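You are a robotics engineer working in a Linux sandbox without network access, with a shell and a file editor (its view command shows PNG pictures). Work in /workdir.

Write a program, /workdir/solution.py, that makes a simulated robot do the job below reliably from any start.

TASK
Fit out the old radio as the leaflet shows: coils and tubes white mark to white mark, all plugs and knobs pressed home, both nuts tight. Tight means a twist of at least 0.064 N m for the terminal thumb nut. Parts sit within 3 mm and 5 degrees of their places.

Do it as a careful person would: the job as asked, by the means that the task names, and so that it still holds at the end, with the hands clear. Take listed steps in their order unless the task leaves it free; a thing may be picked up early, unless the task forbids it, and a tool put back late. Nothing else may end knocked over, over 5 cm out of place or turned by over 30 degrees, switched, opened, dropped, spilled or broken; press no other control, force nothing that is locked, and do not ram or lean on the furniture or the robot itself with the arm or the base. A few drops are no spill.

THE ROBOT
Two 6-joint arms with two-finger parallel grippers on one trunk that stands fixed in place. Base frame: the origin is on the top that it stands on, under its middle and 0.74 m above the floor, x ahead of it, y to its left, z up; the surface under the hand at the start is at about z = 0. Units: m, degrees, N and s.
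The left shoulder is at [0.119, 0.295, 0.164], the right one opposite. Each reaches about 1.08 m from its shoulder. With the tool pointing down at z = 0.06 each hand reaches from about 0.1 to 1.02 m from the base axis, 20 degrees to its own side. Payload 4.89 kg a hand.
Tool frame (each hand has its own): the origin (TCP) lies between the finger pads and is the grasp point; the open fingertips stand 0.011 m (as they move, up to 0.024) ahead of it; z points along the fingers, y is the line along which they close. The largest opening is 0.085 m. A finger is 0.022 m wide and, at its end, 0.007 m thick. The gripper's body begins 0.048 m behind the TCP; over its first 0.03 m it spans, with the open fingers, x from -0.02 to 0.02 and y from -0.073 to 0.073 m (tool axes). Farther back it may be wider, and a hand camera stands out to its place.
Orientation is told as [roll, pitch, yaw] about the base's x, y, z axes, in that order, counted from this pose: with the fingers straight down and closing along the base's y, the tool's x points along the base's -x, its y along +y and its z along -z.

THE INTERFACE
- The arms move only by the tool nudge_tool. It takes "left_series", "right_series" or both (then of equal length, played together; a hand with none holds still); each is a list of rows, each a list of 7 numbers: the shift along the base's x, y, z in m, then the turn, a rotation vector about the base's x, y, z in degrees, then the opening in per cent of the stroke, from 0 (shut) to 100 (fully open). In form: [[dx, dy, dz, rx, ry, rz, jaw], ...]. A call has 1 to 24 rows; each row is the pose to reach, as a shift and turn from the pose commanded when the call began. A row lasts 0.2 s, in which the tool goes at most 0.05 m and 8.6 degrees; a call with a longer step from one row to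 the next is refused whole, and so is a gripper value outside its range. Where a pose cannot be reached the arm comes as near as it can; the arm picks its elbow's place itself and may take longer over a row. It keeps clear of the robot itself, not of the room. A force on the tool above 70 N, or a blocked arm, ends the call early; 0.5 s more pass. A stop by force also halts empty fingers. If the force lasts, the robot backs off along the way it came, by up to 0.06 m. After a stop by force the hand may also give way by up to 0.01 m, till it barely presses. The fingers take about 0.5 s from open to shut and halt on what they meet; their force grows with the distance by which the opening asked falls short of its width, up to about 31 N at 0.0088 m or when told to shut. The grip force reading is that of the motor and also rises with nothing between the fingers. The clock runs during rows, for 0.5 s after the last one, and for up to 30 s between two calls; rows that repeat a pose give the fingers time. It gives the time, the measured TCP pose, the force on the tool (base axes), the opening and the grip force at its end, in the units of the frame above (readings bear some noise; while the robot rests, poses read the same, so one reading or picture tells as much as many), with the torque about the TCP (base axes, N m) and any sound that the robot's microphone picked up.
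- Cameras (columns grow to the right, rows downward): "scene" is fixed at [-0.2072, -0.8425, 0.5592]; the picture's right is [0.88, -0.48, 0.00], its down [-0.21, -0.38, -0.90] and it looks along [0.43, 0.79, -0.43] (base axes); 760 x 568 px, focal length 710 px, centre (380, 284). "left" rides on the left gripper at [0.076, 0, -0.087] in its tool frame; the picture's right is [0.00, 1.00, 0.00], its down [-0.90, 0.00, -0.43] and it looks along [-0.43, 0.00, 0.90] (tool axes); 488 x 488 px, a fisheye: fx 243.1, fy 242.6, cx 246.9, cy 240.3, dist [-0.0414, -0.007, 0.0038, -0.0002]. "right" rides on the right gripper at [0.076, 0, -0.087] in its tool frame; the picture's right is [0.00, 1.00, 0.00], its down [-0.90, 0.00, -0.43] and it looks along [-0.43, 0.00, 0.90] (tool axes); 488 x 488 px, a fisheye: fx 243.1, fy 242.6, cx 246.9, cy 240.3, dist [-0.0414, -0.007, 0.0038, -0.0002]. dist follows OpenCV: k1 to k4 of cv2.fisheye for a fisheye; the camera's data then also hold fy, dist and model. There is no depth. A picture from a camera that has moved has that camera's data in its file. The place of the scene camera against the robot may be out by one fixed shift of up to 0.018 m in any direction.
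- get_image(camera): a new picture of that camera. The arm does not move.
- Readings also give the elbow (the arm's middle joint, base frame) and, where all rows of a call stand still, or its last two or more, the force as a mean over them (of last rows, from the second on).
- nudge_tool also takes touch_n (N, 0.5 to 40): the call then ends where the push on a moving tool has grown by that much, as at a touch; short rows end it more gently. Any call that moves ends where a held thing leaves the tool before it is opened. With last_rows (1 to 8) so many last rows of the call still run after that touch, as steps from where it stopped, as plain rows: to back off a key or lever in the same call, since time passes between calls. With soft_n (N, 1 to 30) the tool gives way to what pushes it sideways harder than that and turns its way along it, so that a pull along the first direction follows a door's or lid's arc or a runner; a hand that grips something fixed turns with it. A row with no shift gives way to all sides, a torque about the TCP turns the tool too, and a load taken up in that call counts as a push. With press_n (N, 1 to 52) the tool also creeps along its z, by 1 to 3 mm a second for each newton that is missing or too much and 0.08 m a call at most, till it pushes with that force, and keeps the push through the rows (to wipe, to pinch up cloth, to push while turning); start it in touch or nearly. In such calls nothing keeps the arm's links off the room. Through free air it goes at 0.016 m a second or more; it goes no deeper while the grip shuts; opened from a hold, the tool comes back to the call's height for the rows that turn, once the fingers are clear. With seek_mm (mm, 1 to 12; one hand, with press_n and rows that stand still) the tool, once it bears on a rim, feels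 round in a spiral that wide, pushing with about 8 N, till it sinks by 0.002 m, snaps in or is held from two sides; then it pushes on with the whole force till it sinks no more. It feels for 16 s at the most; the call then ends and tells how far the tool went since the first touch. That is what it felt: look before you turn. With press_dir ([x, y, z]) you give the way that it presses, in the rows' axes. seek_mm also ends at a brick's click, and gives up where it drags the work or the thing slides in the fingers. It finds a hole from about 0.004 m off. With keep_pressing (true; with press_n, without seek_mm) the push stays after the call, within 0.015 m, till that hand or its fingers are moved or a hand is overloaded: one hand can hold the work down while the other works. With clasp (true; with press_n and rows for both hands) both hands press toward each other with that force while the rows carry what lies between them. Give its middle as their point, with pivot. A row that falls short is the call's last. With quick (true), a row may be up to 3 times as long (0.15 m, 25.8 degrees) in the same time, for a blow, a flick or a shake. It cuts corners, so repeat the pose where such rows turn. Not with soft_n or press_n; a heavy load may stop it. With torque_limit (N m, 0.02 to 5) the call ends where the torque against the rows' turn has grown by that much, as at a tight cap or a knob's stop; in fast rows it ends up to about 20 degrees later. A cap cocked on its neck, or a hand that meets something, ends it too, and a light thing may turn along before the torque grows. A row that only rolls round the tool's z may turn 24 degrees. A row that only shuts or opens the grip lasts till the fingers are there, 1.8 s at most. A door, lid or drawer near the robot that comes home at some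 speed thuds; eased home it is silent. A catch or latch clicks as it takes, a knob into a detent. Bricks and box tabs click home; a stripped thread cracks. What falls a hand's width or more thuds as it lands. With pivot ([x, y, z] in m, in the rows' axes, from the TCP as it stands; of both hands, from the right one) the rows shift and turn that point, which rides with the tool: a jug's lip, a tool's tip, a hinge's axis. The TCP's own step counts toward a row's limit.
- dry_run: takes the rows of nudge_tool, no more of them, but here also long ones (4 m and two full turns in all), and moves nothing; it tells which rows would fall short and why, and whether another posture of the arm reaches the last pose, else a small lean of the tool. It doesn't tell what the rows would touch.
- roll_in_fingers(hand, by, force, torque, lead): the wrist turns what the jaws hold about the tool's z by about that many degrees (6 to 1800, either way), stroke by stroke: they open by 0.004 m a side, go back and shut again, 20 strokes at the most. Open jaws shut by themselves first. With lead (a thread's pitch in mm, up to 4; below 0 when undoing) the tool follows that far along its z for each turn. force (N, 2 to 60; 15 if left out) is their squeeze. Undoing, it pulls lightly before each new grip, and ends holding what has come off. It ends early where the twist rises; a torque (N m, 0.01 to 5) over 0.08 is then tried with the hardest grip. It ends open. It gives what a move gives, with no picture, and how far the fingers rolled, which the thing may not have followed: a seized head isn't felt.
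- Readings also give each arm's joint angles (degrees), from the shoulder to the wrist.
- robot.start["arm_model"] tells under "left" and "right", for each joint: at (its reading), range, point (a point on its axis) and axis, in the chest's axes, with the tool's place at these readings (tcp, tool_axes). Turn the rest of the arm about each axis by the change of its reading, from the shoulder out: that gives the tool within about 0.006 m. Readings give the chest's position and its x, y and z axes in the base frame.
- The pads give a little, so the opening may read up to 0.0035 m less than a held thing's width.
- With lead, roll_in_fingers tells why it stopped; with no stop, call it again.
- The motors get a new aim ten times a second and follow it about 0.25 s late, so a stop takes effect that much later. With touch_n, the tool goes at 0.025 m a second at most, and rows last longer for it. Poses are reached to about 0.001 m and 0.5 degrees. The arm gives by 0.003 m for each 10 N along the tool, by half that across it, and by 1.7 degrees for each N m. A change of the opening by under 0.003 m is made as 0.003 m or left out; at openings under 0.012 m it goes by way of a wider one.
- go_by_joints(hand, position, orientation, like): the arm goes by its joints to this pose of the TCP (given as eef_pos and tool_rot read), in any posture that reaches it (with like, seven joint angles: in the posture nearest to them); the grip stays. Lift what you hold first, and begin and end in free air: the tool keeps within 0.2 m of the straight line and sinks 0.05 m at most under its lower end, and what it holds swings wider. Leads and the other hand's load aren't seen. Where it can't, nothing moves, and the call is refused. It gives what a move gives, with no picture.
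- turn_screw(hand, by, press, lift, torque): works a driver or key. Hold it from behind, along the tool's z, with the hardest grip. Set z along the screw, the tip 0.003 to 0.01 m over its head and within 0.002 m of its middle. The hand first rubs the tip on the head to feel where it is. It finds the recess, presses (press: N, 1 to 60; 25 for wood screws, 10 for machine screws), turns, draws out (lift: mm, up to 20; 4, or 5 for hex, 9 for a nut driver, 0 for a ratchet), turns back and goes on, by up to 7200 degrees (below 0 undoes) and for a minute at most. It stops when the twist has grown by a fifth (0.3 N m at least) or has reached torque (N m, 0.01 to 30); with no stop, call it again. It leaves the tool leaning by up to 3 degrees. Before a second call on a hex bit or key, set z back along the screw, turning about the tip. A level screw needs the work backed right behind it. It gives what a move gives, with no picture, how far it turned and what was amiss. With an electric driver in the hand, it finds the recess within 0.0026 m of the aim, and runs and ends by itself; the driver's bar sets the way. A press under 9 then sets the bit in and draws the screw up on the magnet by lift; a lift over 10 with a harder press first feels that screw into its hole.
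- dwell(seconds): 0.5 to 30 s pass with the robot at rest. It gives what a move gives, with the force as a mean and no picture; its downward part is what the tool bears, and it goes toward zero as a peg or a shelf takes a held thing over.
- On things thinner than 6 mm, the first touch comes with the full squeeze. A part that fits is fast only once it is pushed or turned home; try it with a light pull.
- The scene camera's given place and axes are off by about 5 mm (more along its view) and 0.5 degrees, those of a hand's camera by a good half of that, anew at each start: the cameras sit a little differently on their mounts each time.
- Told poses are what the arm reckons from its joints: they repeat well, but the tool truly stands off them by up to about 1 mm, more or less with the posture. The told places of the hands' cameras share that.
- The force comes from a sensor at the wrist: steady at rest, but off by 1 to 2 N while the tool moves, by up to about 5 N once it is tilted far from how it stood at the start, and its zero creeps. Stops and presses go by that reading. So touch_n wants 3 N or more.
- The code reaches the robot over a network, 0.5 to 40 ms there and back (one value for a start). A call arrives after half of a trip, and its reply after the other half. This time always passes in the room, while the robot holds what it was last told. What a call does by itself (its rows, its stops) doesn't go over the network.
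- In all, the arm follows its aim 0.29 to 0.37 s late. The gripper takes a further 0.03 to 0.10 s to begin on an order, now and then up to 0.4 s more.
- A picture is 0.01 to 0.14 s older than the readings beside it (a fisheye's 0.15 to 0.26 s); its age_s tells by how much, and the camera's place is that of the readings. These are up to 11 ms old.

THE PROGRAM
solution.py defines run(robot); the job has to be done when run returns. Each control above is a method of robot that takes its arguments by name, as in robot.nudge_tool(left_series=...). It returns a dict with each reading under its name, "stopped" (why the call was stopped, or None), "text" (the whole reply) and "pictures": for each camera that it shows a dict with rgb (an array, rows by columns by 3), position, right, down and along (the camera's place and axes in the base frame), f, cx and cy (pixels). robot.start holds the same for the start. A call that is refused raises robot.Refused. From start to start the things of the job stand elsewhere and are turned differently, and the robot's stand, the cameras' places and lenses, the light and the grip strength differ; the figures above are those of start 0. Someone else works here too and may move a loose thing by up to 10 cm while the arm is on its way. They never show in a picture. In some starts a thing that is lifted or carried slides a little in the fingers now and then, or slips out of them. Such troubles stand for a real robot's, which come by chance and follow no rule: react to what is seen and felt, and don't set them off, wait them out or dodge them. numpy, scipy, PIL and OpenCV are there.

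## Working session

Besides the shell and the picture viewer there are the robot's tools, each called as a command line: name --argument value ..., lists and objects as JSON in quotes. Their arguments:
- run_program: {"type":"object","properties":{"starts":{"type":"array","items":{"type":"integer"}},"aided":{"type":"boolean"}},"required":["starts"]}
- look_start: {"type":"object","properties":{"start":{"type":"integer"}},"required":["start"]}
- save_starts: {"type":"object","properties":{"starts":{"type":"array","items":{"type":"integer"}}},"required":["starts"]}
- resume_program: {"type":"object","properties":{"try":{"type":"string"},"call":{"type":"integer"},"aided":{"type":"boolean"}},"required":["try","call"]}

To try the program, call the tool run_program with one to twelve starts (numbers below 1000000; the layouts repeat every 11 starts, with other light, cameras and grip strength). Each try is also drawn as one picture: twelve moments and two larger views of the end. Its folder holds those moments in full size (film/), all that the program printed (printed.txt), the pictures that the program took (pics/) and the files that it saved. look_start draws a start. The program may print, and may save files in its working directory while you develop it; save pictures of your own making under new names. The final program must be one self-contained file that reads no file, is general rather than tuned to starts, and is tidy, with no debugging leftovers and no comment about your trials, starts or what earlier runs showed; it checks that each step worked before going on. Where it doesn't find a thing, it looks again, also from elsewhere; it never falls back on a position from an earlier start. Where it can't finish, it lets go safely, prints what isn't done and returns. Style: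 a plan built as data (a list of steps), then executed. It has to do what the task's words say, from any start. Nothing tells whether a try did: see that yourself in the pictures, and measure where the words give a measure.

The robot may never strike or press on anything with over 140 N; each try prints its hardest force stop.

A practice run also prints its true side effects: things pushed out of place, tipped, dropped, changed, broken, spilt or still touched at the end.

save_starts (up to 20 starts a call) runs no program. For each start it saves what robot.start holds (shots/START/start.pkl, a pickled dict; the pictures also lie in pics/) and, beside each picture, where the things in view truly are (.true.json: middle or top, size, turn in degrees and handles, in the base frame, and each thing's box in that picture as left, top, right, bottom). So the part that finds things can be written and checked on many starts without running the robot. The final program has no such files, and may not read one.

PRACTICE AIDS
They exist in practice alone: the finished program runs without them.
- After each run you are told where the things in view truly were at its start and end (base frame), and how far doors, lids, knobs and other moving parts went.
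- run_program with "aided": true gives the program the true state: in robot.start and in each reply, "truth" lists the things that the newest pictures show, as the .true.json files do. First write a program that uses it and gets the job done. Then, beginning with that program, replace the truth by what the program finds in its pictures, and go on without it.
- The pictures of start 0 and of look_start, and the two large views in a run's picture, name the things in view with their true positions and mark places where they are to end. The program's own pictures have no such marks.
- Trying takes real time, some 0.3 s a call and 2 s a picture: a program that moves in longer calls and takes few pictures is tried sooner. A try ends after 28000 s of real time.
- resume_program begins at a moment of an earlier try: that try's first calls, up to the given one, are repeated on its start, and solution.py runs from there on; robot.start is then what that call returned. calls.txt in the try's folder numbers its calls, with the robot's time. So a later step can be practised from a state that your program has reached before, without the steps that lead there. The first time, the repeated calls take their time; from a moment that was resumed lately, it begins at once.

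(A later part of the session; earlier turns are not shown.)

run_program --starts '[59,60,61,62,63,64,65,66,67,68,69]' --aided false

```text
start 59: the program ran to its end; ended at 1101 s after 566 calls; force stops 0; side effects: none; picture: runs/020_start59/film.png
truly, at the start (base frame, m): breadboard radio middle [0.404, 0.049, 0.033], turned 92.0 degrees; green radio coil middle [0.079, 0.216, 0.017], turned 29.0 degrees; red radio coil middle [0.294, 0.484, 0.017], turned -49.0 degrees; detector tube middle [0.469, 0.476, 0.017], turned 159.0 degrees; amplifier tube middle [0.234, 0.107, 0.017], turned 36.0 degrees; amplifier tube middle [0.332, 0.267, 0.017], turned 62.0 degrees; amplifier tube middle [0.273, 0.185, 0.017], turned -24.0 degrees; tuning dial middle [0.221, -0.108, 0.013], turned 108.0 degrees; tuning dial middle [0.191, -0.317, 0.013], turned -95.0 degrees; filament knob middle [0.255, -0.002, 0.013], turned 5.0 degrees; terminal thumb nut middle [0.442, -0.393, 0.006], turned 132.0 degrees; terminal thumb nut middle [0.465, -0.321, 0.006], turned -17.0 degrees; leaflet middle [0.615, 0.038, 0.133], turned -90.0 degrees; tube holder middle [0.333, 0.355, 0.01], turned -90.0 degrees
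truly, at the end (base frame, m): breadboard radio middle [0.404, 0.049, 0.033], turned 92.0 degrees; green radio coil middle [0.358, -0.093, 0.068], turned 92.0 degrees; red radio coil middle [0.353, 0.019, 0.068], turned 92.0 degrees; detector tube middle [0.351, 0.075, 0.081], turned 92.0 degrees; amplifier tube middle [0.355, -0.037, 0.081], turned 92.0 degrees; amplifier tube middle [0.346, 0.187, 0.081], turned 92.0 degrees; amplifier tube middle [0.348, 0.131, 0.081], turned 92.0 degrees; tuning dial middle [0.451, -0.077, 0.066], turned 111.0 degrees; tuning dial middle [0.447, 0.009, 0.066], turned -94.0 degrees; filament knob middle [0.448, 0.091, 0.054], turned 9.0 degrees; terminal thumb nut middle [0.445, 0.201, 0.043], turned 132.0 degrees; terminal thumb nut middle [0.448, 0.151, 0.043], turned -49.0 degrees; leaflet middle [0.615, 0.038, 0.133], turned -90.0 degrees
amplifier tube in socket 2: the left hand has lost its hold
The amplifier tube has slipped out of the left hand.
The radio is fitted out.
wall 1861 sim 1100.9 calls 566

start 60: the program ran to its end; ended at 1206 s after 589 calls; force stops 0; side effects: none; picture: runs/020_start60/film.png
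truly, at the start (base frame, m): breadboard radio middle [0.263, -0.09, 0.033], turned -90.0 degrees; green radio coil middle [0.379, 0.36, 0.017], turned -161.0 degrees; red radio coil middle [0.142, 0.162, 0.017], turned 176.0 degrees; detector tube middle [0.11, -0.011, 0.017], turned 168.0 degrees; amplifier tube middle [0.486, 0.171, 0.017], turned 96.0 degrees; amplifier tube middle [0.313, 0.121, 0.017], turned 107.0 degrees; amplifier tube middle [0.223, 0.378, 0.017], turned 2.0 degrees; tuning dial middle [0.238, -0.529, 0.013], turned 101.0 degrees; tuning dial middle [0.338, -0.341, 0.013], turned 58.0 degrees; filament knob middle [0.396, -0.076, 0.013], turned -166.0 degrees; terminal thumb nut middle [0.36, -0.445, 0.006], turned -81.0 degrees; terminal thumb nut middle [0.124, -0.192, 0.006], turned 20.0 degrees; leaflet middle [0.551, -0.136, 0.133], turned -88.0 degrees; tube holder middle [0.283, 0.205, 0.01], turned -90.0 degrees
truly, at the end (base frame, m): breadboard radio middle [0.263, -0.09, 0.033], turned -90.0 degrees; green radio coil middle [0.315, 0.05, 0.068], turned -90.0 degrees; red radio coil middle [0.315, -0.062, 0.068], turned -90.0 degrees; detector tube middle [0.315, -0.118, 0.081], turned -90.0 degrees; amplifier tube middle [0.315, -0.006, 0.081], turned -90.0 degrees; amplifier tube middle [0.314, -0.231, 0.081], turned -90.0 degrees; amplifier tube middle [0.315, -0.174, 0.081], turned -90.0 degrees; tuning dial middle [0.221, -0.048, 0.066], turned 116.0 degrees; tuning dial middle [0.221, 0.038, 0.066], turned 59.0 degrees; filament knob middle [0.217, -0.13, 0.054], turned -166.0 degrees; terminal thumb nut middle [0.215, -0.19, 0.043], turned -153.0 degrees; terminal thumb nut middle [0.215, -0.24, 0.043], turned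 19.0 degrees; leaflet middle [0.551, -0.136, 0.133], turned -88.0 degrees; tube holder middle [0.283, 0.205, 0.01], turned -90.0 degrees
detector tube in socket 4: it is no longer where it was seen
amplifier tube in socket 6: the fingers did not get it
The radio is fitted out.
wall 2023 sim 1205.7 calls 589

start 61: the program ran to its end; ended at 1158 s after 565 calls; force stops 0; side effects: none; picture: runs/020_start61/film.png
truly, at the start (base frame, m): breadboard radio middle [0.288, 0.026, 0.033], turned -88.0 degrees; green radio coil middle [0.136, 0.286, 0.017], turned 155.0 degrees; red radio coil middle [0.429, 0.171, 0.017], turned 152.0 degrees; detector tube middle [0.428, 0.067, 0.017], turned 169.0 degrees; amplifier tube middle [0.344, 0.476, 0.017], turned 119.0 degrees; amplifier tube middle [0.485, 0.402, 0.017], turned -39.0 degrees; amplifier tube middle [0.444, 0.284, 0.017], turned -41.0 degrees; tuning dial middle [0.234, -0.389, 0.013], turned -70.0 degrees; tuning dial middle [0.407, -0.354, 0.013], turned 8.0 degrees; filament knob middle [0.474, -0.23, 0.013], turned 29.0 degrees; terminal thumb nut middle [0.486, -0.06, 0.006], turned 106.0 degrees; terminal thumb nut middle [0.395, -0.201, 0.006], turned 85.0 degrees; leaflet middle [0.62, 0.066, 0.133], turned -89.0 degrees; tube holder middle [0.333, 0.355, 0.01], turned -90.0 degrees
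truly, at the end (base frame, m): breadboard radio middle [0.288, 0.026, 0.033], turned -88.0 degrees; green radio coil middle [0.335, 0.168, 0.068], turned -88.0 degrees; red radio coil middle [0.339, 0.056, 0.068], turned -88.0 degrees; detector tube middle [0.341, 0.0, 0.081], turned -88.0 degrees; amplifier tube middle [0.345, -0.112, 0.081], turned -88.0 degrees; amplifier tube middle [0.343, -0.056, 0.081], turned -88.0 degrees; amplifier tube middle [0.337, 0.112, 0.081], turned -88.0 degrees; tuning dial middle [0.244, 0.067, 0.066], turned -71.0 degrees; tuning dial middle [0.241, 0.153, 0.066], turned 4.0 degrees; filament knob middle [0.243, -0.015, 0.054], turned 32.0 degrees; terminal thumb nut middle [0.244, -0.075, 0.043], turned -115.0 degrees; terminal thumb nut middle [0.245, -0.125, 0.043], turned 56.0 degrees; leaflet middle [0.62, 0.066, 0.133], turned -89.0 degrees; tube holder middle [0.333, 0.355, 0.01], turned -90.0 degrees
amplifier tube in socket 5: it does not go on its seat
The radio is fitted out.
wall 2125 sim 1158.4 calls 565

start 62: the program ran to its end; ended at 676 s after 498 calls; force stops 0; side effects: none; picture: runs/020_start62/film.png
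truly, at the start (base frame, m): breadboard radio middle [0.215, -0.075, 0.033], turned -100.0 degrees; green radio coil middle [0.536, 0.332, 0.017], turned 79.0 degrees; red radio coil middle [0.114, 0.19, 0.017], turned 55.0 degrees; detector tube middle [0.431, -0.005, 0.017], turned 154.0 degrees; amplifier tube middle [0.178, 0.35, 0.017], turned -37.0 degrees; amplifier tube middle [0.406, 0.11, 0.017], turned -123.0 degrees; amplifier tube middle [0.294, 0.366, 0.02], turned 37.0 degrees; tuning dial middle [0.197, -0.325, 0.013], turned 179.0 degrees; tuning dial middle [0.441, -0.242, 0.013], turned -48.0 degrees; filament knob middle [0.436, -0.116, 0.013], turned -96.0 degrees; terminal thumb nut middle [0.363, -0.338, 0.006], turned 149.0 degrees; terminal thumb nut middle [0.356, -0.463, 0.006], turned 60.0 degrees; leaflet middle [0.622, -0.04, 0.133], turned -90.0 degrees; tube holder middle [0.333, 0.255, 0.01], turned -90.0 degrees
truly, at the end (base frame, m): breadboard radio middle [0.215, -0.075, 0.033], turned -100.0 degrees; green radio coil middle [0.29, 0.054, 0.068], turned -100.0 degrees; red radio coil middle [0.271, -0.056, 0.068], turned -100.0 degrees; detector tube middle [0.261, -0.111, 0.081], turned -100.0 degrees; amplifier tube middle [0.242, -0.221, 0.081], turned -100.0 degrees; amplifier tube middle [0.28, -0.001, 0.081], turned -100.0 degrees; amplifier tube middle [0.253, -0.166, 0.081], turned -100.0 degrees; tuning dial middle [0.181, -0.026, 0.066], turned -176.0 degrees; tuning dial middle [0.195, 0.058, 0.066], turned -42.0 degrees; filament knob middle [0.163, -0.106, 0.054], turned -93.0 degrees; terminal thumb nut middle [0.363, -0.338, 0.006], turned 149.0 degrees; terminal thumb nut middle [0.356, -0.463, 0.006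], turned 60.0 degrees; leaflet middle [0.622, -0.04, 0.133], turned -90.0 degrees; tube holder middle [0.333, 0.255, 0.01], turned -90.0 degrees
filament knob on shaft 3: the right hand fell short of its aim
filament knob on shaft 3: the right hand fell short of its aim
thumb nut on terminal 1: the right hand fell short of its aim
thumb nut on terminal 1: the right hand fell short of its aim
thumb nut on terminal 1: the right hand fell short of its aim
thumb nut on terminal 1: the right hand fell short of its aim
thumb nut on terminal 1: the right hand fell short of its aim
thumb nut on terminal 1: the right hand fell short of its aim
Clearing away: the right hand fell short of its aim
Clearing away: the right hand fell short of its aim
Clearing away: the right hand fell short of its aim
Clearing away: the right hand fell short of its aim
Not done: thumb nut on terminal 1
Not done: thumb nut on terminal 2
wall 1140 sim 676.4 calls 498

start 63: the program ran to its end; ended at 1280 s after 632 calls; force stops 0; side effects: none; picture: runs/020_start63/film.png
truly, at the start (base frame, m): breadboard radio middle [0.277, -0.077, 0.033], turned -29.0 degrees; green radio coil middle [0.451, 0.187, 0.017], turned -23.0 degrees; red radio coil middle [0.179, 0.271, 0.017], turned 29.0 degrees; detector tube middle [0.319, 0.153, 0.021], turned -131.0 degrees; amplifier tube middle [0.243, 0.361, 0.017], turned -66.0 degrees; amplifier tube middle [0.462, 0.403, 0.017], turned 45.0 degrees; amplifier tube middle [0.195, 0.14, 0.017], turned 141.0 degrees; tuning dial middle [0.358, -0.348, 0.013], turned -90.0 degrees; tuning dial middle [0.172, -0.344, 0.013], turned -126.0 degrees; filament knob middle [0.265, -0.523, 0.013], turned 130.0 degrees; terminal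 thumb nut middle [0.562, -0.357, 0.006], turned -20.0 degrees; terminal thumb nut middle [0.449, -0.378, 0.006], turned -174.0 degrees; leaflet middle [0.626, 0.067, 0.133], turned -91.0 degrees; tube holder middle [0.333, 0.255, 0.01], turned -90.0 degrees
truly, at the end (base frame, m): breadboard radio middle [0.277, -0.078, 0.033], turned -30.0 degrees; green radio coil middle [0.181, 0.036, 0.068], turned -30.0 degrees; red radio coil middle [0.278, -0.019, 0.068], turned -30.0 degrees; detector tube middle [0.327, -0.047, 0.081], turned -30.0 degrees; amplifier tube middle [0.424, -0.102, 0.081], turned -30.0 degrees; amplifier tube middle [0.229, 0.009, 0.081], turned -30.0 degrees; amplifier tube middle [0.376, -0.075, 0.081], turned -30.0 degrees; tuning dial middle [0.145, -0.051, 0.066], turned -89.0 degrees; tuning dial middle [0.22, -0.094, 0.066], turned 164.0 degrees; filament knob middle [0.289, -0.138, 0.054], turned 79.0 degrees; terminal thumb nut middle [0.384, -0.194, 0.043], turned -16.0 degrees; terminal thumb nut middle [0.34, -0.169, 0.043], turned 39.0 degrees; leaflet middle [0.626, 0.067, 0.133], turned -91.0 degrees; tube holder middle [0.333, 0.255, 0.01], turned -90.0 degrees
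red coil in socket 3: the other hand missed it
red coil in socket 3: it is no longer where it was seen
amplifier tube in socket 5: the other hand missed it
tuning dial on shaft 2: the left hand fell short of its aim
tuning dial on shaft 2: the left hand fell short of its aim
The radio is fitted out.
wall 2111 sim 1279.6 calls 632

start 64: the program ran to its end; ended at 1175 s after 593 calls; force stops 0; side effects: none; picture: runs/020_start64/film.png
truly, at the start (base frame, m): breadboard radio middle [0.311, -0.05, 0.033], turned -92.0 degrees; green radio coil middle [0.482, 0.14, 0.017], turned 98.0 degrees; red radio coil middle [0.546, 0.331, 0.017], turned -100.0 degrees; detector tube middle [0.299, 0.407, 0.017], turned -58.0 degrees; amplifier tube middle [0.175, 0.361, 0.017], turned -67.0 degrees; amplifier tube middle [0.083, 0.168, 0.017], turned 95.0 degrees; amplifier tube middle [0.497, 0.243, 0.017], turned 124.0 degrees; tuning dial middle [0.559, -0.321, 0.013], turned -177.0 degrees; tuning dial middle [0.468, -0.162, 0.013], turned -176.0 degrees; filament knob middle [0.099, -0.259, 0.013], turned -124.0 degrees; terminal thumb nut middle [0.445, -0.047, 0.006], turned 10.0 degrees; terminal thumb nut middle [0.326, -0.326, 0.006], turned -23.0 degrees; leaflet middle [0.632, -0.03, 0.133], turned -90.0 degrees; tube holder middle [0.333, 0.255, 0.01], turned -90.0 degrees
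truly, at the end (base frame, m): breadboard radio middle [0.31, -0.05, 0.033], turned -92.0 degrees; green radio coil middle [0.368, 0.088, 0.068], turned -92.0 degrees; red radio coil middle [0.363, -0.024, 0.068], turned -92.0 degrees; detector tube middle [0.361, -0.08, 0.081], turned -92.0 degrees; amplifier tube middle [0.356, -0.192, 0.081], turned -92.0 degrees; amplifier tube middle [0.359, -0.136, 0.081], turned -92.0 degrees; amplifier tube middle [0.366, 0.032, 0.081], turned -92.0 degrees; tuning dial middle [0.27, -0.006, 0.066], turned 180.0 degrees; tuning dial middle [0.274, 0.08, 0.066], turned -179.0 degrees; filament knob middle [0.263, -0.088, 0.054], turned -126.0 degrees; terminal thumb nut middle [0.258, -0.148, 0.043], turned 8.0 degrees; terminal thumb nut middle [0.256, -0.198, 0.043], turned -12.0 degrees; leaflet middle [0.632, -0.03, 0.133], turned -90.0 degrees; tube holder middle [0.333, 0.255, 0.01], turned -90.0 degrees
amplifier tube in socket 5: the other hand missed it
amplifier tube in socket 5: it does not lie in the fingers as it should
The radio is fitted out.
wall 2075 sim 1175.3 calls 593

start 65: the program ran to its end; ended at 1115 s after 552 calls; force stops 0; side effects: none; picture: runs/020_start65/film.png
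truly, at the start (base frame, m): breadboard radio middle [0.311, -0.028, 0.033], turned -91.0 degrees; green radio coil middle [0.127, 0.127, 0.017], turned 122.0 degrees; red radio coil middle [0.518, 0.189, 0.017], turned -22.0 degrees; detector tube middle [0.457, 0.107, 0.017], turned 85.0 degrees; amplifier tube middle [0.433, 0.417, 0.017], turned 124.0 degrees; amplifier tube middle [0.386, 0.426, 0.017], turned -46.0 degrees; amplifier tube middle [0.086, 0.265, 0.017], turned -54.0 degrees; tuning dial middle [0.4, -0.438, 0.013], turned 61.0 degrees; tuning dial middle [0.21, -0.407, 0.013], turned -129.0 degrees; filament knob middle [0.461, -0.197, 0.013], turned -63.0 degrees; terminal thumb nut middle [0.347, -0.352, 0.006], turned -173.0 degrees; terminal thumb nut middle [0.323, -0.284, 0.006], turned 19.0 degrees; leaflet middle [0.622, -0.04, 0.133], turned -90.0 degrees; tube holder middle [0.333, 0.255, 0.01], turned -90.0 degrees
truly, at the end (base frame, m): breadboard radio middle [0.311, -0.028, 0.033], turned -91.0 degrees; green radio coil middle [0.364, 0.111, 0.068], turned -91.0 degrees; red radio coil middle [0.363, -0.001, 0.068], turned -91.0 degrees; detector tube middle [0.362, -0.057, 0.081], turned -91.0 degrees; amplifier tube middle [0.362, -0.113, 0.081], turned -91.0 degrees; amplifier tube middle [0.364, 0.055, 0.081], turned -91.0 degrees; amplifier tube middle [0.361, -0.168, 0.081], turned -91.0 degrees; tuning dial middle [0.27, 0.101, 0.066], turned 60.0 degrees; tuning dial middle [0.269, 0.015, 0.066], turned 172.0 degrees; filament knob middle [0.264, -0.067, 0.054], turned -64.0 degrees; terminal thumb nut middle [0.261, -0.177, 0.043], turned 171.0 degrees; terminal thumb nut middle [0.261, -0.127, 0.043], turned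 8.0 degrees; leaflet middle [0.622, -0.04, 0.133], turned -90.0 degrees; tube holder middle [0.333, 0.255, 0.01], turned -90.0 degrees
The radio is fitted out.
wall 1850 sim 1114.7 calls 552

start 66: the program ran to its end; ended at 975 s after 509 calls; force stops 0; side effects: none; picture: runs/020_start66/film.png
truly, at the start (base frame, m): breadboard radio middle [0.221, -0.039, 0.033], turned 79.0 degrees; green radio coil middle [0.504, 0.275, 0.017], turned 39.0 degrees; red radio coil middle [0.44, -0.008, 0.017], turned -123.0 degrees; detector tube middle [0.116, 0.274, 0.017], turned 111.0 degrees; amplifier tube middle [0.468, 0.184, 0.017], turned -69.0 degrees; amplifier tube middle [0.433, 0.099, 0.017], turned 117.0 degrees; amplifier tube middle [0.241, 0.393, 0.017], turned 129.0 degrees; tuning dial middle [0.306, -0.38, 0.013], turned 61.0 degrees; tuning dial middle [0.424, -0.431, 0.013], turned -55.0 degrees; filament knob middle [0.437, -0.177, 0.013], turned 166.0 degrees; terminal thumb nut middle [0.375, -0.221, 0.006], turned 6.0 degrees; terminal thumb nut middle [0.407, -0.282, 0.006], turned 79.0 degrees; leaflet middle [0.622, -0.04, 0.133], turned -90.0 degrees; tube holder middle [0.333, 0.255, 0.01], turned -90.0 degrees
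truly, at the end (base frame, m): breadboard radio middle [0.221, -0.039, 0.033], turned 79.0 degrees; green radio coil middle [0.143, -0.166, 0.068], turned 79.0 degrees; red radio coil middle [0.164, -0.056, 0.068], turned 79.0 degrees; detector tube middle [0.175, -0.001, 0.081], turned 79.0 degrees; amplifier tube middle [0.186, 0.054, 0.081], turned 79.0 degrees; amplifier tube middle [0.154, -0.111, 0.081], turned 79.0 degrees; amplifier tube middle [0.197, 0.109, 0.081], turned 79.0 degrees; tuning dial middle [0.238, -0.172, 0.066], turned 65.0 degrees; tuning dial middle [0.254, -0.088, 0.066], turned -51.0 degrees; filament knob middle [0.274, -0.008, 0.054], turned 170.0 degrees; terminal thumb nut middle [0.287, 0.05, 0.043], turned -18.0 degrees; terminal thumb nut middle [0.297, 0.099, 0.043], turned 83.0 degrees; leaflet middle [0.622, -0.04, 0.133], turned -90.0 degrees; tube holder middle [0.333, 0.255, 0.01], turned -90.0 degrees
The radio is fitted out.
wall 1671 sim 974.6 calls 509

start 67: the program ran to its end; ended at 1055 s after 541 calls; force stops 0; side effects: none; picture: runs/020_start67/film.png
truly, at the start (base frame, m): breadboard radio middle [0.312, -0.053, 0.033], turned -12.0 degrees; green radio coil middle [0.48, 0.266, 0.017], turned -160.0 degrees; red radio coil middle [0.206, 0.153, 0.017], turned 2.0 degrees; detector tube middle [0.271, 0.119, 0.017], turned -141.0 degrees; amplifier tube middle [0.103, 0.152, 0.017], turned 108.0 degrees; amplifier tube middle [0.234, 0.38, 0.017], turned -99.0 degrees; amplifier tube middle [0.463, 0.158, 0.017], turned 16.0 degrees; tuning dial middle [0.363, -0.371, 0.013], turned 99.0 degrees; tuning dial middle [0.219, -0.39, 0.013], turned -104.0 degrees; filament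 knob middle [0.314, -0.238, 0.013], turned 50.0 degrees; terminal thumb nut middle [0.164, -0.263, 0.006], turned 89.0 degrees; terminal thumb nut middle [0.2, -0.204, 0.006], turned -170.0 degrees; leaflet middle [0.628, -0.081, 0.133], turned -91.0 degrees; tube holder middle [0.333, 0.255, 0.01], turned -90.0 degrees
truly, at the end (base frame, m): breadboard radio middle [0.312, -0.053, 0.033], turned -12.0 degrees; green radio coil middle [0.186, 0.028, 0.068], turned -12.0 degrees; red radio coil middle [0.296, 0.004, 0.068], turned -12.0 degrees; detector tube middle [0.351, -0.008, 0.081], turned -12.0 degrees; amplifier tube middle [0.405, -0.02, 0.081], turned -12.0 degrees; amplifier tube middle [0.46, -0.032, 0.081], turned -12.0 degrees; amplifier tube middle [0.241, 0.016, 0.081], turned -12.0 degrees; tuning dial middle [0.178, -0.067, 0.066], turned 101.0 degrees; tuning dial middle [0.262, -0.085, 0.066], turned -132.0 degrees; filament knob middle [0.342, -0.107, 0.054], turned 36.0 degrees; terminal thumb nut middle [0.449, -0.132, 0.043], turned 99.0 degrees; terminal thumb nut middle [0.4, -0.121, 0.043], turned 42.0 degrees; leaflet middle [0.628, -0.081, 0.133], turned -91.0 degrees; tube holder middle [0.333, 0.255, 0.01], turned -90.0 degrees
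tuning dial on shaft 2: the right hand fell short of its aim
The radio is fitted out.
wall 1854 sim 1054.8 calls 541

start 68: the program ran to its end; ended at 1186 s after 616 calls; force stops 0; side effects: none; picture: runs/020_start68/film.png
truly, at the start (base frame, m): breadboard radio middle [0.216, -0.018, 0.033], turned 89.0 degrees; green radio coil middle [0.43, 0.388, 0.017], turned -41.0 degrees; red radio coil middle [0.41, 0.235, 0.017], turned 58.0 degrees; detector tube middle [0.209, 0.453, 0.017], turned 176.0 degrees; amplifier tube middle [0.079, 0.272, 0.017], turned 101.0 degrees; amplifier tube middle [0.382, 0.115, 0.017], turned -17.0 degrees; amplifier tube middle [0.312, 0.42, 0.017], turned -57.0 degrees; tuning dial middle [0.052, -0.223, 0.013], turned 142.0 degrees; tuning dial middle [0.481, -0.28, 0.013], turned 139.0 degrees; filament knob middle [0.361, -0.079, 0.013], turned -78.0 degrees; terminal thumb nut middle [0.426, -0.122, 0.006], turned 148.0 degrees; terminal thumb nut middle [0.14, -0.275, 0.006], turned 175.0 degrees; tube holder middle [0.283, 0.305, 0.01], turned -90.0 degrees; leaflet middle [0.583, 0.008, 0.133], turned -89.0 degrees
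truly, at the end (base frame, m): breadboard radio middle [0.216, -0.017, 0.033], turned 89.0 degrees; green radio coil middle [0.162, -0.157, 0.068], turned 89.0 degrees; red radio coil middle [0.163, -0.045, 0.068], turned 89.0 degrees; detector tube middle [0.164, 0.011, 0.081], turned 89.0 degrees; amplifier tube middle [0.166, 0.123, 0.081], turned 89.0 degrees; amplifier tube middle [0.163, -0.101, 0.081], turned 89.0 degrees; amplifier tube middle [0.165, 0.067, 0.081], turned 89.0 degrees; tuning dial middle [0.257, -0.06, 0.066], turned 136.0 degrees; tuning dial middle [0.256, -0.146, 0.066], turned 135.0 degrees; filament knob middle [0.262, 0.022, 0.054], turned -79.0 degrees; terminal thumb nut middle [0.265, 0.082, 0.043], turned -160.0 degrees; terminal thumb nut middle [0.266, 0.132, 0.043], turned 145.0 degrees; leaflet middle [0.583, 0.008, 0.133], turned -89.0 degrees; tube holder middle [0.283, 0.305, 0.01], turned -90.0 degrees
tuning dial on shaft 2: the fingers did not get it
The radio is fitted out.
wall 2050 sim 1186.3 calls 616

start 69: the program ran to its end; ended at 1068 s after 532 calls; force stops 0; side effects: none; picture: runs/020_start69/film.png
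truly, at the start (base frame, m): breadboard radio middle [0.4, -0.011, 0.033], turned 84.0 degrees; green radio coil middle [0.243, 0.133, 0.017], turned -141.0 degrees; red radio coil middle [0.166, 0.138, 0.017], turned 85.0 degrees; detector tube middle [0.492, 0.244, 0.017], turned 149.0 degrees; amplifier tube middle [0.303, 0.38, 0.017], turned -102.0 degrees; amplifier tube middle [0.473, 0.382, 0.017], turned 94.0 degrees; amplifier tube middle [0.172, 0.273, 0.017], turned 20.0 degrees; tuning dial middle [0.184, -0.025, 0.013], turned -80.0 degrees; tuning dial middle [0.232, -0.352, 0.013], turned 158.0 degrees; filament knob middle [0.505, -0.375, 0.013], turned 30.0 degrees; terminal thumb nut middle [0.36, -0.298, 0.006], turned -128.0 degrees; leaflet middle [0.631, -0.053, 0.133], turned -90.0 degrees; tube holder middle [0.333, 0.255, 0.01], turned -90.0 degrees
truly, at the end (base frame, m): breadboard radio middle [0.399, -0.011, 0.033], turned 84.0 degrees; green radio coil middle [0.334, -0.145, 0.068], turned 84.0 degrees; red radio coil middle [0.345, -0.034, 0.068], turned 84.0 degrees; detector tube middle [0.35, 0.022, 0.081], turned 84.0 degrees; amplifier tube middle [0.356, 0.078, 0.081], turned 84.0 degrees; amplifier tube middle [0.339, -0.09, 0.081], turned 84.0 degrees; amplifier tube middle [0.361, 0.133, 0.081], turned 84.0 degrees; tuning dial middle [0.429, -0.142, 0.066], turned -82.0 degrees; tuning dial middle [0.437, -0.057, 0.066], turned 154.0 degrees; filament knob middle [0.449, 0.025, 0.054], turned 25.0 degrees; terminal thumb nut middle [0.457, 0.084, 0.043], turned -148.0 degrees; terminal thumb nut middle [0.462, 0.134, 0.043], turned 2.0 degrees; leaflet middle [0.631, -0.053, 0.133], turned -90.0 degrees; tube holder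 middle [0.333, 0.255, 0.01], turned -90.0 degrees
The radio is fitted out.
wall 1820 sim 1068.2 calls 532
```

```bash
cd /workdir && grep -n "fell short\|=====" runs/020_start62/log.txt | tail -24; n=$(grep -n "===== filament" runs/020_start62/log.txt | cut -d: -f1); sed -n "$n,\$p" runs/020_start62/log.txt | cut -c1-520 | head -70
```

```text
1:===== green coil in socket 1 wall 0
179:===== red coil in socket 3 wall 293
253:===== detector tube in socket 4 wall 423
324:===== amplifier tube in socket 2 wall 542
398:===== amplifier tube in socket 5 wall 682
477:===== amplifier tube in socket 6 wall 815
551:===== tuning dial on shaft 1 wall 946
580:===== tuning dial on shaft 2 wall 1003
610:===== filament knob on shaft 3 wall 1064
613:!! filament knob on shaft 3: the right hand fell short of its aim
616:!! filament knob on shaft 3: the right hand fell short of its aim
645:===== thumb nut on terminal 1 wall 1113
648:!! thumb nut on terminal 1: the right hand fell short of its aim
651:!! thumb nut on terminal 1: the right hand fell short of its aim
654:!! thumb nut on terminal 1: the right hand fell short of its aim
657:!! thumb nut on terminal 1: the right hand fell short of its aim
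660:!! thumb nut on terminal 1: the right hand fell short of its aim
663:!! thumb nut on terminal 1: the right hand fell short of its aim
666:!! Clearing away: the right hand fell short of its aim
669:!! Clearing away: the right hand fell short of its aim
672:!! Clearing away: the right hand fell short of its aim
675:!! Clearing away: the right hand fell short of its aim
===== filament knob on shaft 3 wall 1064
   grasp filament knob right direct at [436.0, -116.2, 12.5] tilt 0 w 24.0 spare 0.016
461 fetch.pick.approach.approach.travel.drive r t=624.7 [-94.8, -104.9, 572.3] [1.0, 1.1, 130.3] F [0.2, -0.6, -0.2] g 40.3 0.0    right hand out of reach, approached as far as the arm can: row 7 (row 7: the arm would meet the robot's body; short by 0.039 m and 6.0 degrees)
!! filament knob on shaft 3: the right hand fell short of its aim
   grasp filament knob right direct at [436.0, -116.2, 12.5] tilt 0 w 24.0 spare 0.016
462 fetch.pick.approach.approach.travel.drive r t=625.9 [-94.7, -104.9, 572.3] [1.0, 1.2, 130.3] F [0.0, -0.5, -0.6] g 40.3 0.1    right hand out of reach, approached as far as the arm can: row 1 (row 1: the arm would meet the robot's body; short by 0.022 m and 1.0 degrees)
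!! filament knob on shaft 3: the right hand fell short of its aim
   grasp filament knob left direct at [436.0, -116.2, 12.5] tilt 0 w 24.0 spare 0.016
463 fetch.pick.approach.approach.travel.drive l t=628.6 [436.4, -116.5, 98.1] [0.2, 0.2, -89.7] F [0.6, 1.6, -0.4] g 40.0 0.0    
464 fetch.pick.approach.approach.look.rest l t=629.4 [435.9, -116.5, 98.2] [0.3, 0.1, -89.7] F [0.8, 1.6, -0.6] g 40.0 0.1    
465 fetch.pick.approach.approach.look IMG left
   fit fetch.pick.approach.approach.confirm.fit_resting sup 0.71 d [0.8, 0.3, -0.0] [0.0, 0.0, 0.0] cam 
466 fetch.pick.settle.glide l t=630.2 [437.2, -116.8, 86.1] [0.3, 0.1, -89.7] F [0.7, 1.4, -0.4] g 40.0 0.1    
467 fetch.pick.settle.glide l t=631.1 [436.1, -115.4, 81.5] [-0.3, -0.3, -90.2] F [1.1, 1.2, 0.6] g 40.0 0.0    
468 fetch.pick.settle.glide l t=631.9 [437.1, -115.7, 78.4] [-0.3, -0.3, -90.2] F [1.4, 1.8, 0.0] g 40.0 0.1    
469 fetch.pick.feel l t=634.3 [436.9, -115.6, 33.3] [0.1, 0.1, -89.7] F [0.9, 0.7, -0.1] g 40.0 0.0 {'touch_n': 6}   
470 fetch.pick.shut.grip.rest l t=635.7 [436.9, -115.6, 33.4] [0.1, 0.1, -89.7] F [0.8, 0.7, 0.3] g 23.5 24.6    
   hold left filament knob fit [-0.3, -0.0, 33.4] axis [0.002, 0.0, -1.0] x 0.0
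471 fetch.pick.glide l t=637.3 [436.8, -115.8, 98.1] [0.1, 0.1, -89.7] F [0.5, 1.4, -0.3] g 23.5 24.4    
472 fit.travel.drive l t=640.3 [163.2, -106.3, 130.2] [0.0, 0.2, -84.8] F [1.1, 1.5, 0.1] g 23.5 24.7    
473 fit.look.rest l t=641.1 [163.4, -106.3, 130.1] [0.0, 0.3, -84.7] F [1.2, 1.6, 0.1] g 23.5 25.2    
474 fit.look IMG left
   fit fit.refit_radio sup 0.82 d [-0.0, -0.1, -0.0] [-0.0, 0.0, 0.1] cam 
   fit fit.check_grip.refit sup 0.63 d [0.5, -0.0, -0.3] [0.0, -1.0, 0.0] cam 
475 fit.settle.glide l t=642.2 [163.7, -106.4, 103.2] [0.0, 0.3, -84.7] F [0.9, 2.1, 0.5] g 23.5 25.0    
476 fit.settle.glide l t=643.1 [162.2, -106.2, 98.8] [-0.1, -0.1, -84.7] F [0.7, 2.0, -0.2] g 23.5 25.0    
477 fit.settle.glide l t=643.9 [163.7, -105.2, 94.6] [-0.1, -0.1, -84.7] F [0.4, 1.3, -0.3] g 23.5 24.7    
   home tool [163.1, -106.1, 74.9]
478 fit.push.feel l t=645.8 [163.6, -105.9, 86.1] [-0.1, -0.2, -84.7] F [1.3, 0.4, -0.6] g 23.5 25.3 {'touch_n': 5} STOP stopped in row 7 (left hand): the force on the tool changed by as much as was asked; the commanded pose now li  
479 fit.push.press.rest l t=648.4 [163.1, -106.7, 76.3] [0.0, 0.2, -84.7] F [0.7, 2.0, 1.1] g 23.5 25.0 {'press_n': 9, 'press_dir': [0, 0, -1], 'seek_mm': 3} STOP stopped in row 11 (left hand): it sank and bears again, or is held from two sides; the commanded pose is now t  the left tool went since the first touch: [-0.0005, -0.0004, -0.0093]
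480 fit.push.press l t=649.2 [162.9, -106.4, 77.1] [0.1, 0.2, -84.7] F [0.6, 1.8, -0.8] g 23.5 24.7    
481 fit.push.sink.press.rest l t=652.2 [163.2, -107.3, 71.3] [-0.1, 0.0, -84.6] F [0.5, 3.5, 23.7] g 23.5 24.7 {'press_n': 24.7, 'press_dir': [0, 0, -1], 'soft_n': 2}  snap 
482 fit.push.sink.press l t=653.1 [163.2, -107.2, 71.4] [-0.2, 0.0, -84.6] F [3.6, -4.3, -1.9] g 23.5 24.9    
483 fit.push.withdraw.grip.rest l t=654.9 [163.2, -107.3, 71.3] [-0.1, 0.0, -84.6] F [1.4, 2.0, 0.6] g 32.8 0.1    
484 fit.push.withdraw.glide l t=656.3 [162.1, -105.5, 135.4] [-0.5, 0.5, -84.6] F [1.1, 1.9, -1.5] g 32.8 0.1    
===== thumb nut on terminal 1 wall 1113
   grasp thumb nut right direct at [362.4, -338.8, 5.4] tilt 0 w 18.0 spare 0.016
485 fetch.pick.approach.approach.travel.drive r t=657.9 [-94.7, -105.0, 572.2] [1.0, 1.2, 130.3] F [0.3, -0.5, -0.6] g 34.4 0.0    right hand out of reach, approached as far as the arm can: row 1 (row 1: the arm would meet the robot's body; short by 0.021 m and 0.0 degrees)
!! thumb nut on terminal 1: the right hand fell short of its aim
   grasp thumb nut right direct at [355.4, -462.6, 5.4] tilt 0 w 18.0 spare 0.016
486 fetch.pick.approach.approach.travel.drive r t=659.5 [-94.7, -105.0, 572.2] [1.0, 1.2, 130.3] F [-0.1, -0.4, -0.4] g 34.4 0.1    right hand out of reach, approached as far as the arm can: row 1 (row 1: the arm would meet the robot's body; short by 0.021 m and 0.0 degrees)
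!! thumb nut on terminal 1: the right hand fell short of its aim
   grasp thumb nut right direct at [362.4, -338.8, 5.4] tilt 0 w 18.0 spare 0.016
487 fetch.pick.approach.approach.travel.drive r t=661.0 [-94.7, -105.0, 572.2] [1.0, 1.2, 130.3] F [-0.1, -0.5, -0.4] g 34.4 0.0    right hand out of reach, approached as far as the arm can: row 1 (row 1: the arm would meet the robot's body; short by 0.021 m and 2.0 degrees)
!! thumb nut on terminal 1: the right hand fell short of its aim
   grasp thumb nut right direct at [362.4, -338.8, 5.4] tilt 0 w 18.0 spare 0.016
488 fetch.pick.approach.approach.travel.drive r t=662.5 [-94.7, -105.0, 572.2] [1.0, 1.2, 130.3] F [-0.2, -0.4, -0.3] g 34.4 0.1    right hand out of reach, approached as far as the arm can: row 1 (row 1: the arm would meet the robot's body; short by 0.009 m and 4.0 degrees)
!! thumb nut on terminal 1: the right hand fell short of its aim
   grasp thumb nut right direct at [355.4, -462.6, 5.4] tilt 0 w 18.0 spare 0.016
489 fetch.pick.approach.approach.travel.drive r t=664.0 [-94.7, -105.0, 572.2] [1.0, 1.2, 130.3] F [0.2, -0.4, -0.3] g 34.4 0.1    right hand out of reach, approached as far as the arm can: row 1 (row 1: the arm would meet the robot's body; short by 0.021 m and 1.0 degrees)
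!! thumb nut on terminal 1: the right hand fell short of its aim
   grasp thumb nut right direct at [355.4, -462.6, 5.4] tilt 0 w 18.0 spare 0.016
490 fetch.pick.approach.approach.travel.drive r t=665.6 [-94.7, -105.0, 572.2] [1.0, 1.2, 130.3] F [0.0, -0.6, -0.6] g 34.4 0.0    right hand out of reach, approached as far as the arm can: row 1 (row 1: the arm would meet the robot's body; short by 0.011 m and 4.0 degrees)
!! thumb nut on terminal 1: the right hand fell short of its aim
491 _run_module_as_main._run_code.clear_away.park.drive l t=669.2 [520.6, 204.7, 346.3] [-0.3, 0.5, -30.5] F [1.2, 1.4, -0.5] g 32.8 0.1    
492 _run_module_as_main._run_code.clear_away.park.drive r t=670.1 [-94.7, -104.9, 572.2] [1.0, 1.2, 130.3] F [0.0, -0.3, -0.5] g 34.4 0.0    right hand out of reach, approached as far as the arm can: row 1 (row 1: the arm would meet the robot's body; short by 0.021 m and 3.0 degrees)
!! Clearing away: the right hand fell short of its aim
493 _run_module_as_main._run_code.clear_away.park.drive l t=671.3 [520.2, 204.5, 346.4] [-0.1, 0.5, -30.5] F [0.5, 1.0, -0.1] g 32.8 0.0    
494 _run_module_as_main._run_code.clear_away.park.drive r t=672.1 [-94.7, -105.0, 572.2] [1.0, 1.2, 130.3] F [-0.4, -0.3, -0.6] g 34.4 0.0    right hand out of reach, approached as far as the arm can: row 1 (row 1: the arm would meet the robot's body; short by 0.021 m and 3.0 degrees)
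!! Clearing away: the right hand fell short of its aim
495 _run_module_as_main._run_code.clear_away.park.drive l t=673.4 [520.1, 204.7, 346.4] [-0.2, 0.6, -30.5] F [0.2, 1.5, -0.5] g 32.8 0.0    
496 _run_module_as_main._run_code.clear_away.park.drive r t=674.2 [-94.7, -105.0, 572.2] [1.0, 1.2, 130.3] F [0.0, -0.3, -0.7] g 34.4 0.1    right hand out of reach, approached as far as the arm can: row 1 (row 1: the arm would meet the robot's body; short by 0.021 m and 3.0 degrees)
!! Clearing away: the right hand fell short of its aim
497 _run_module_as_main._run_code.clear_away.park.drive l t=675.5 [520.2, 204.6, 347.1] [-0.2, 0.7, -30.5] F [0.5, 1.3, -0.9] g 32.8 0.1    
498 _run_module_as_main._run_code.clear_away.park.drive r t=676.4 [-94.7, -105.0, 572.2] [1.0, 1.2, 130.3] F [-0.2, -0.5, -0.3] g 34.4 0.1    right hand out of reach, approached as far as the arm can: row 1 (row 1: the arm would meet the robot's body; short by 0.021 m and 3.0 degrees)
!! Clearing away: the right hand fell short of its aim
!! Not done: thumb nut on terminal 1
!! Not done: thumb nut on terminal 2
```

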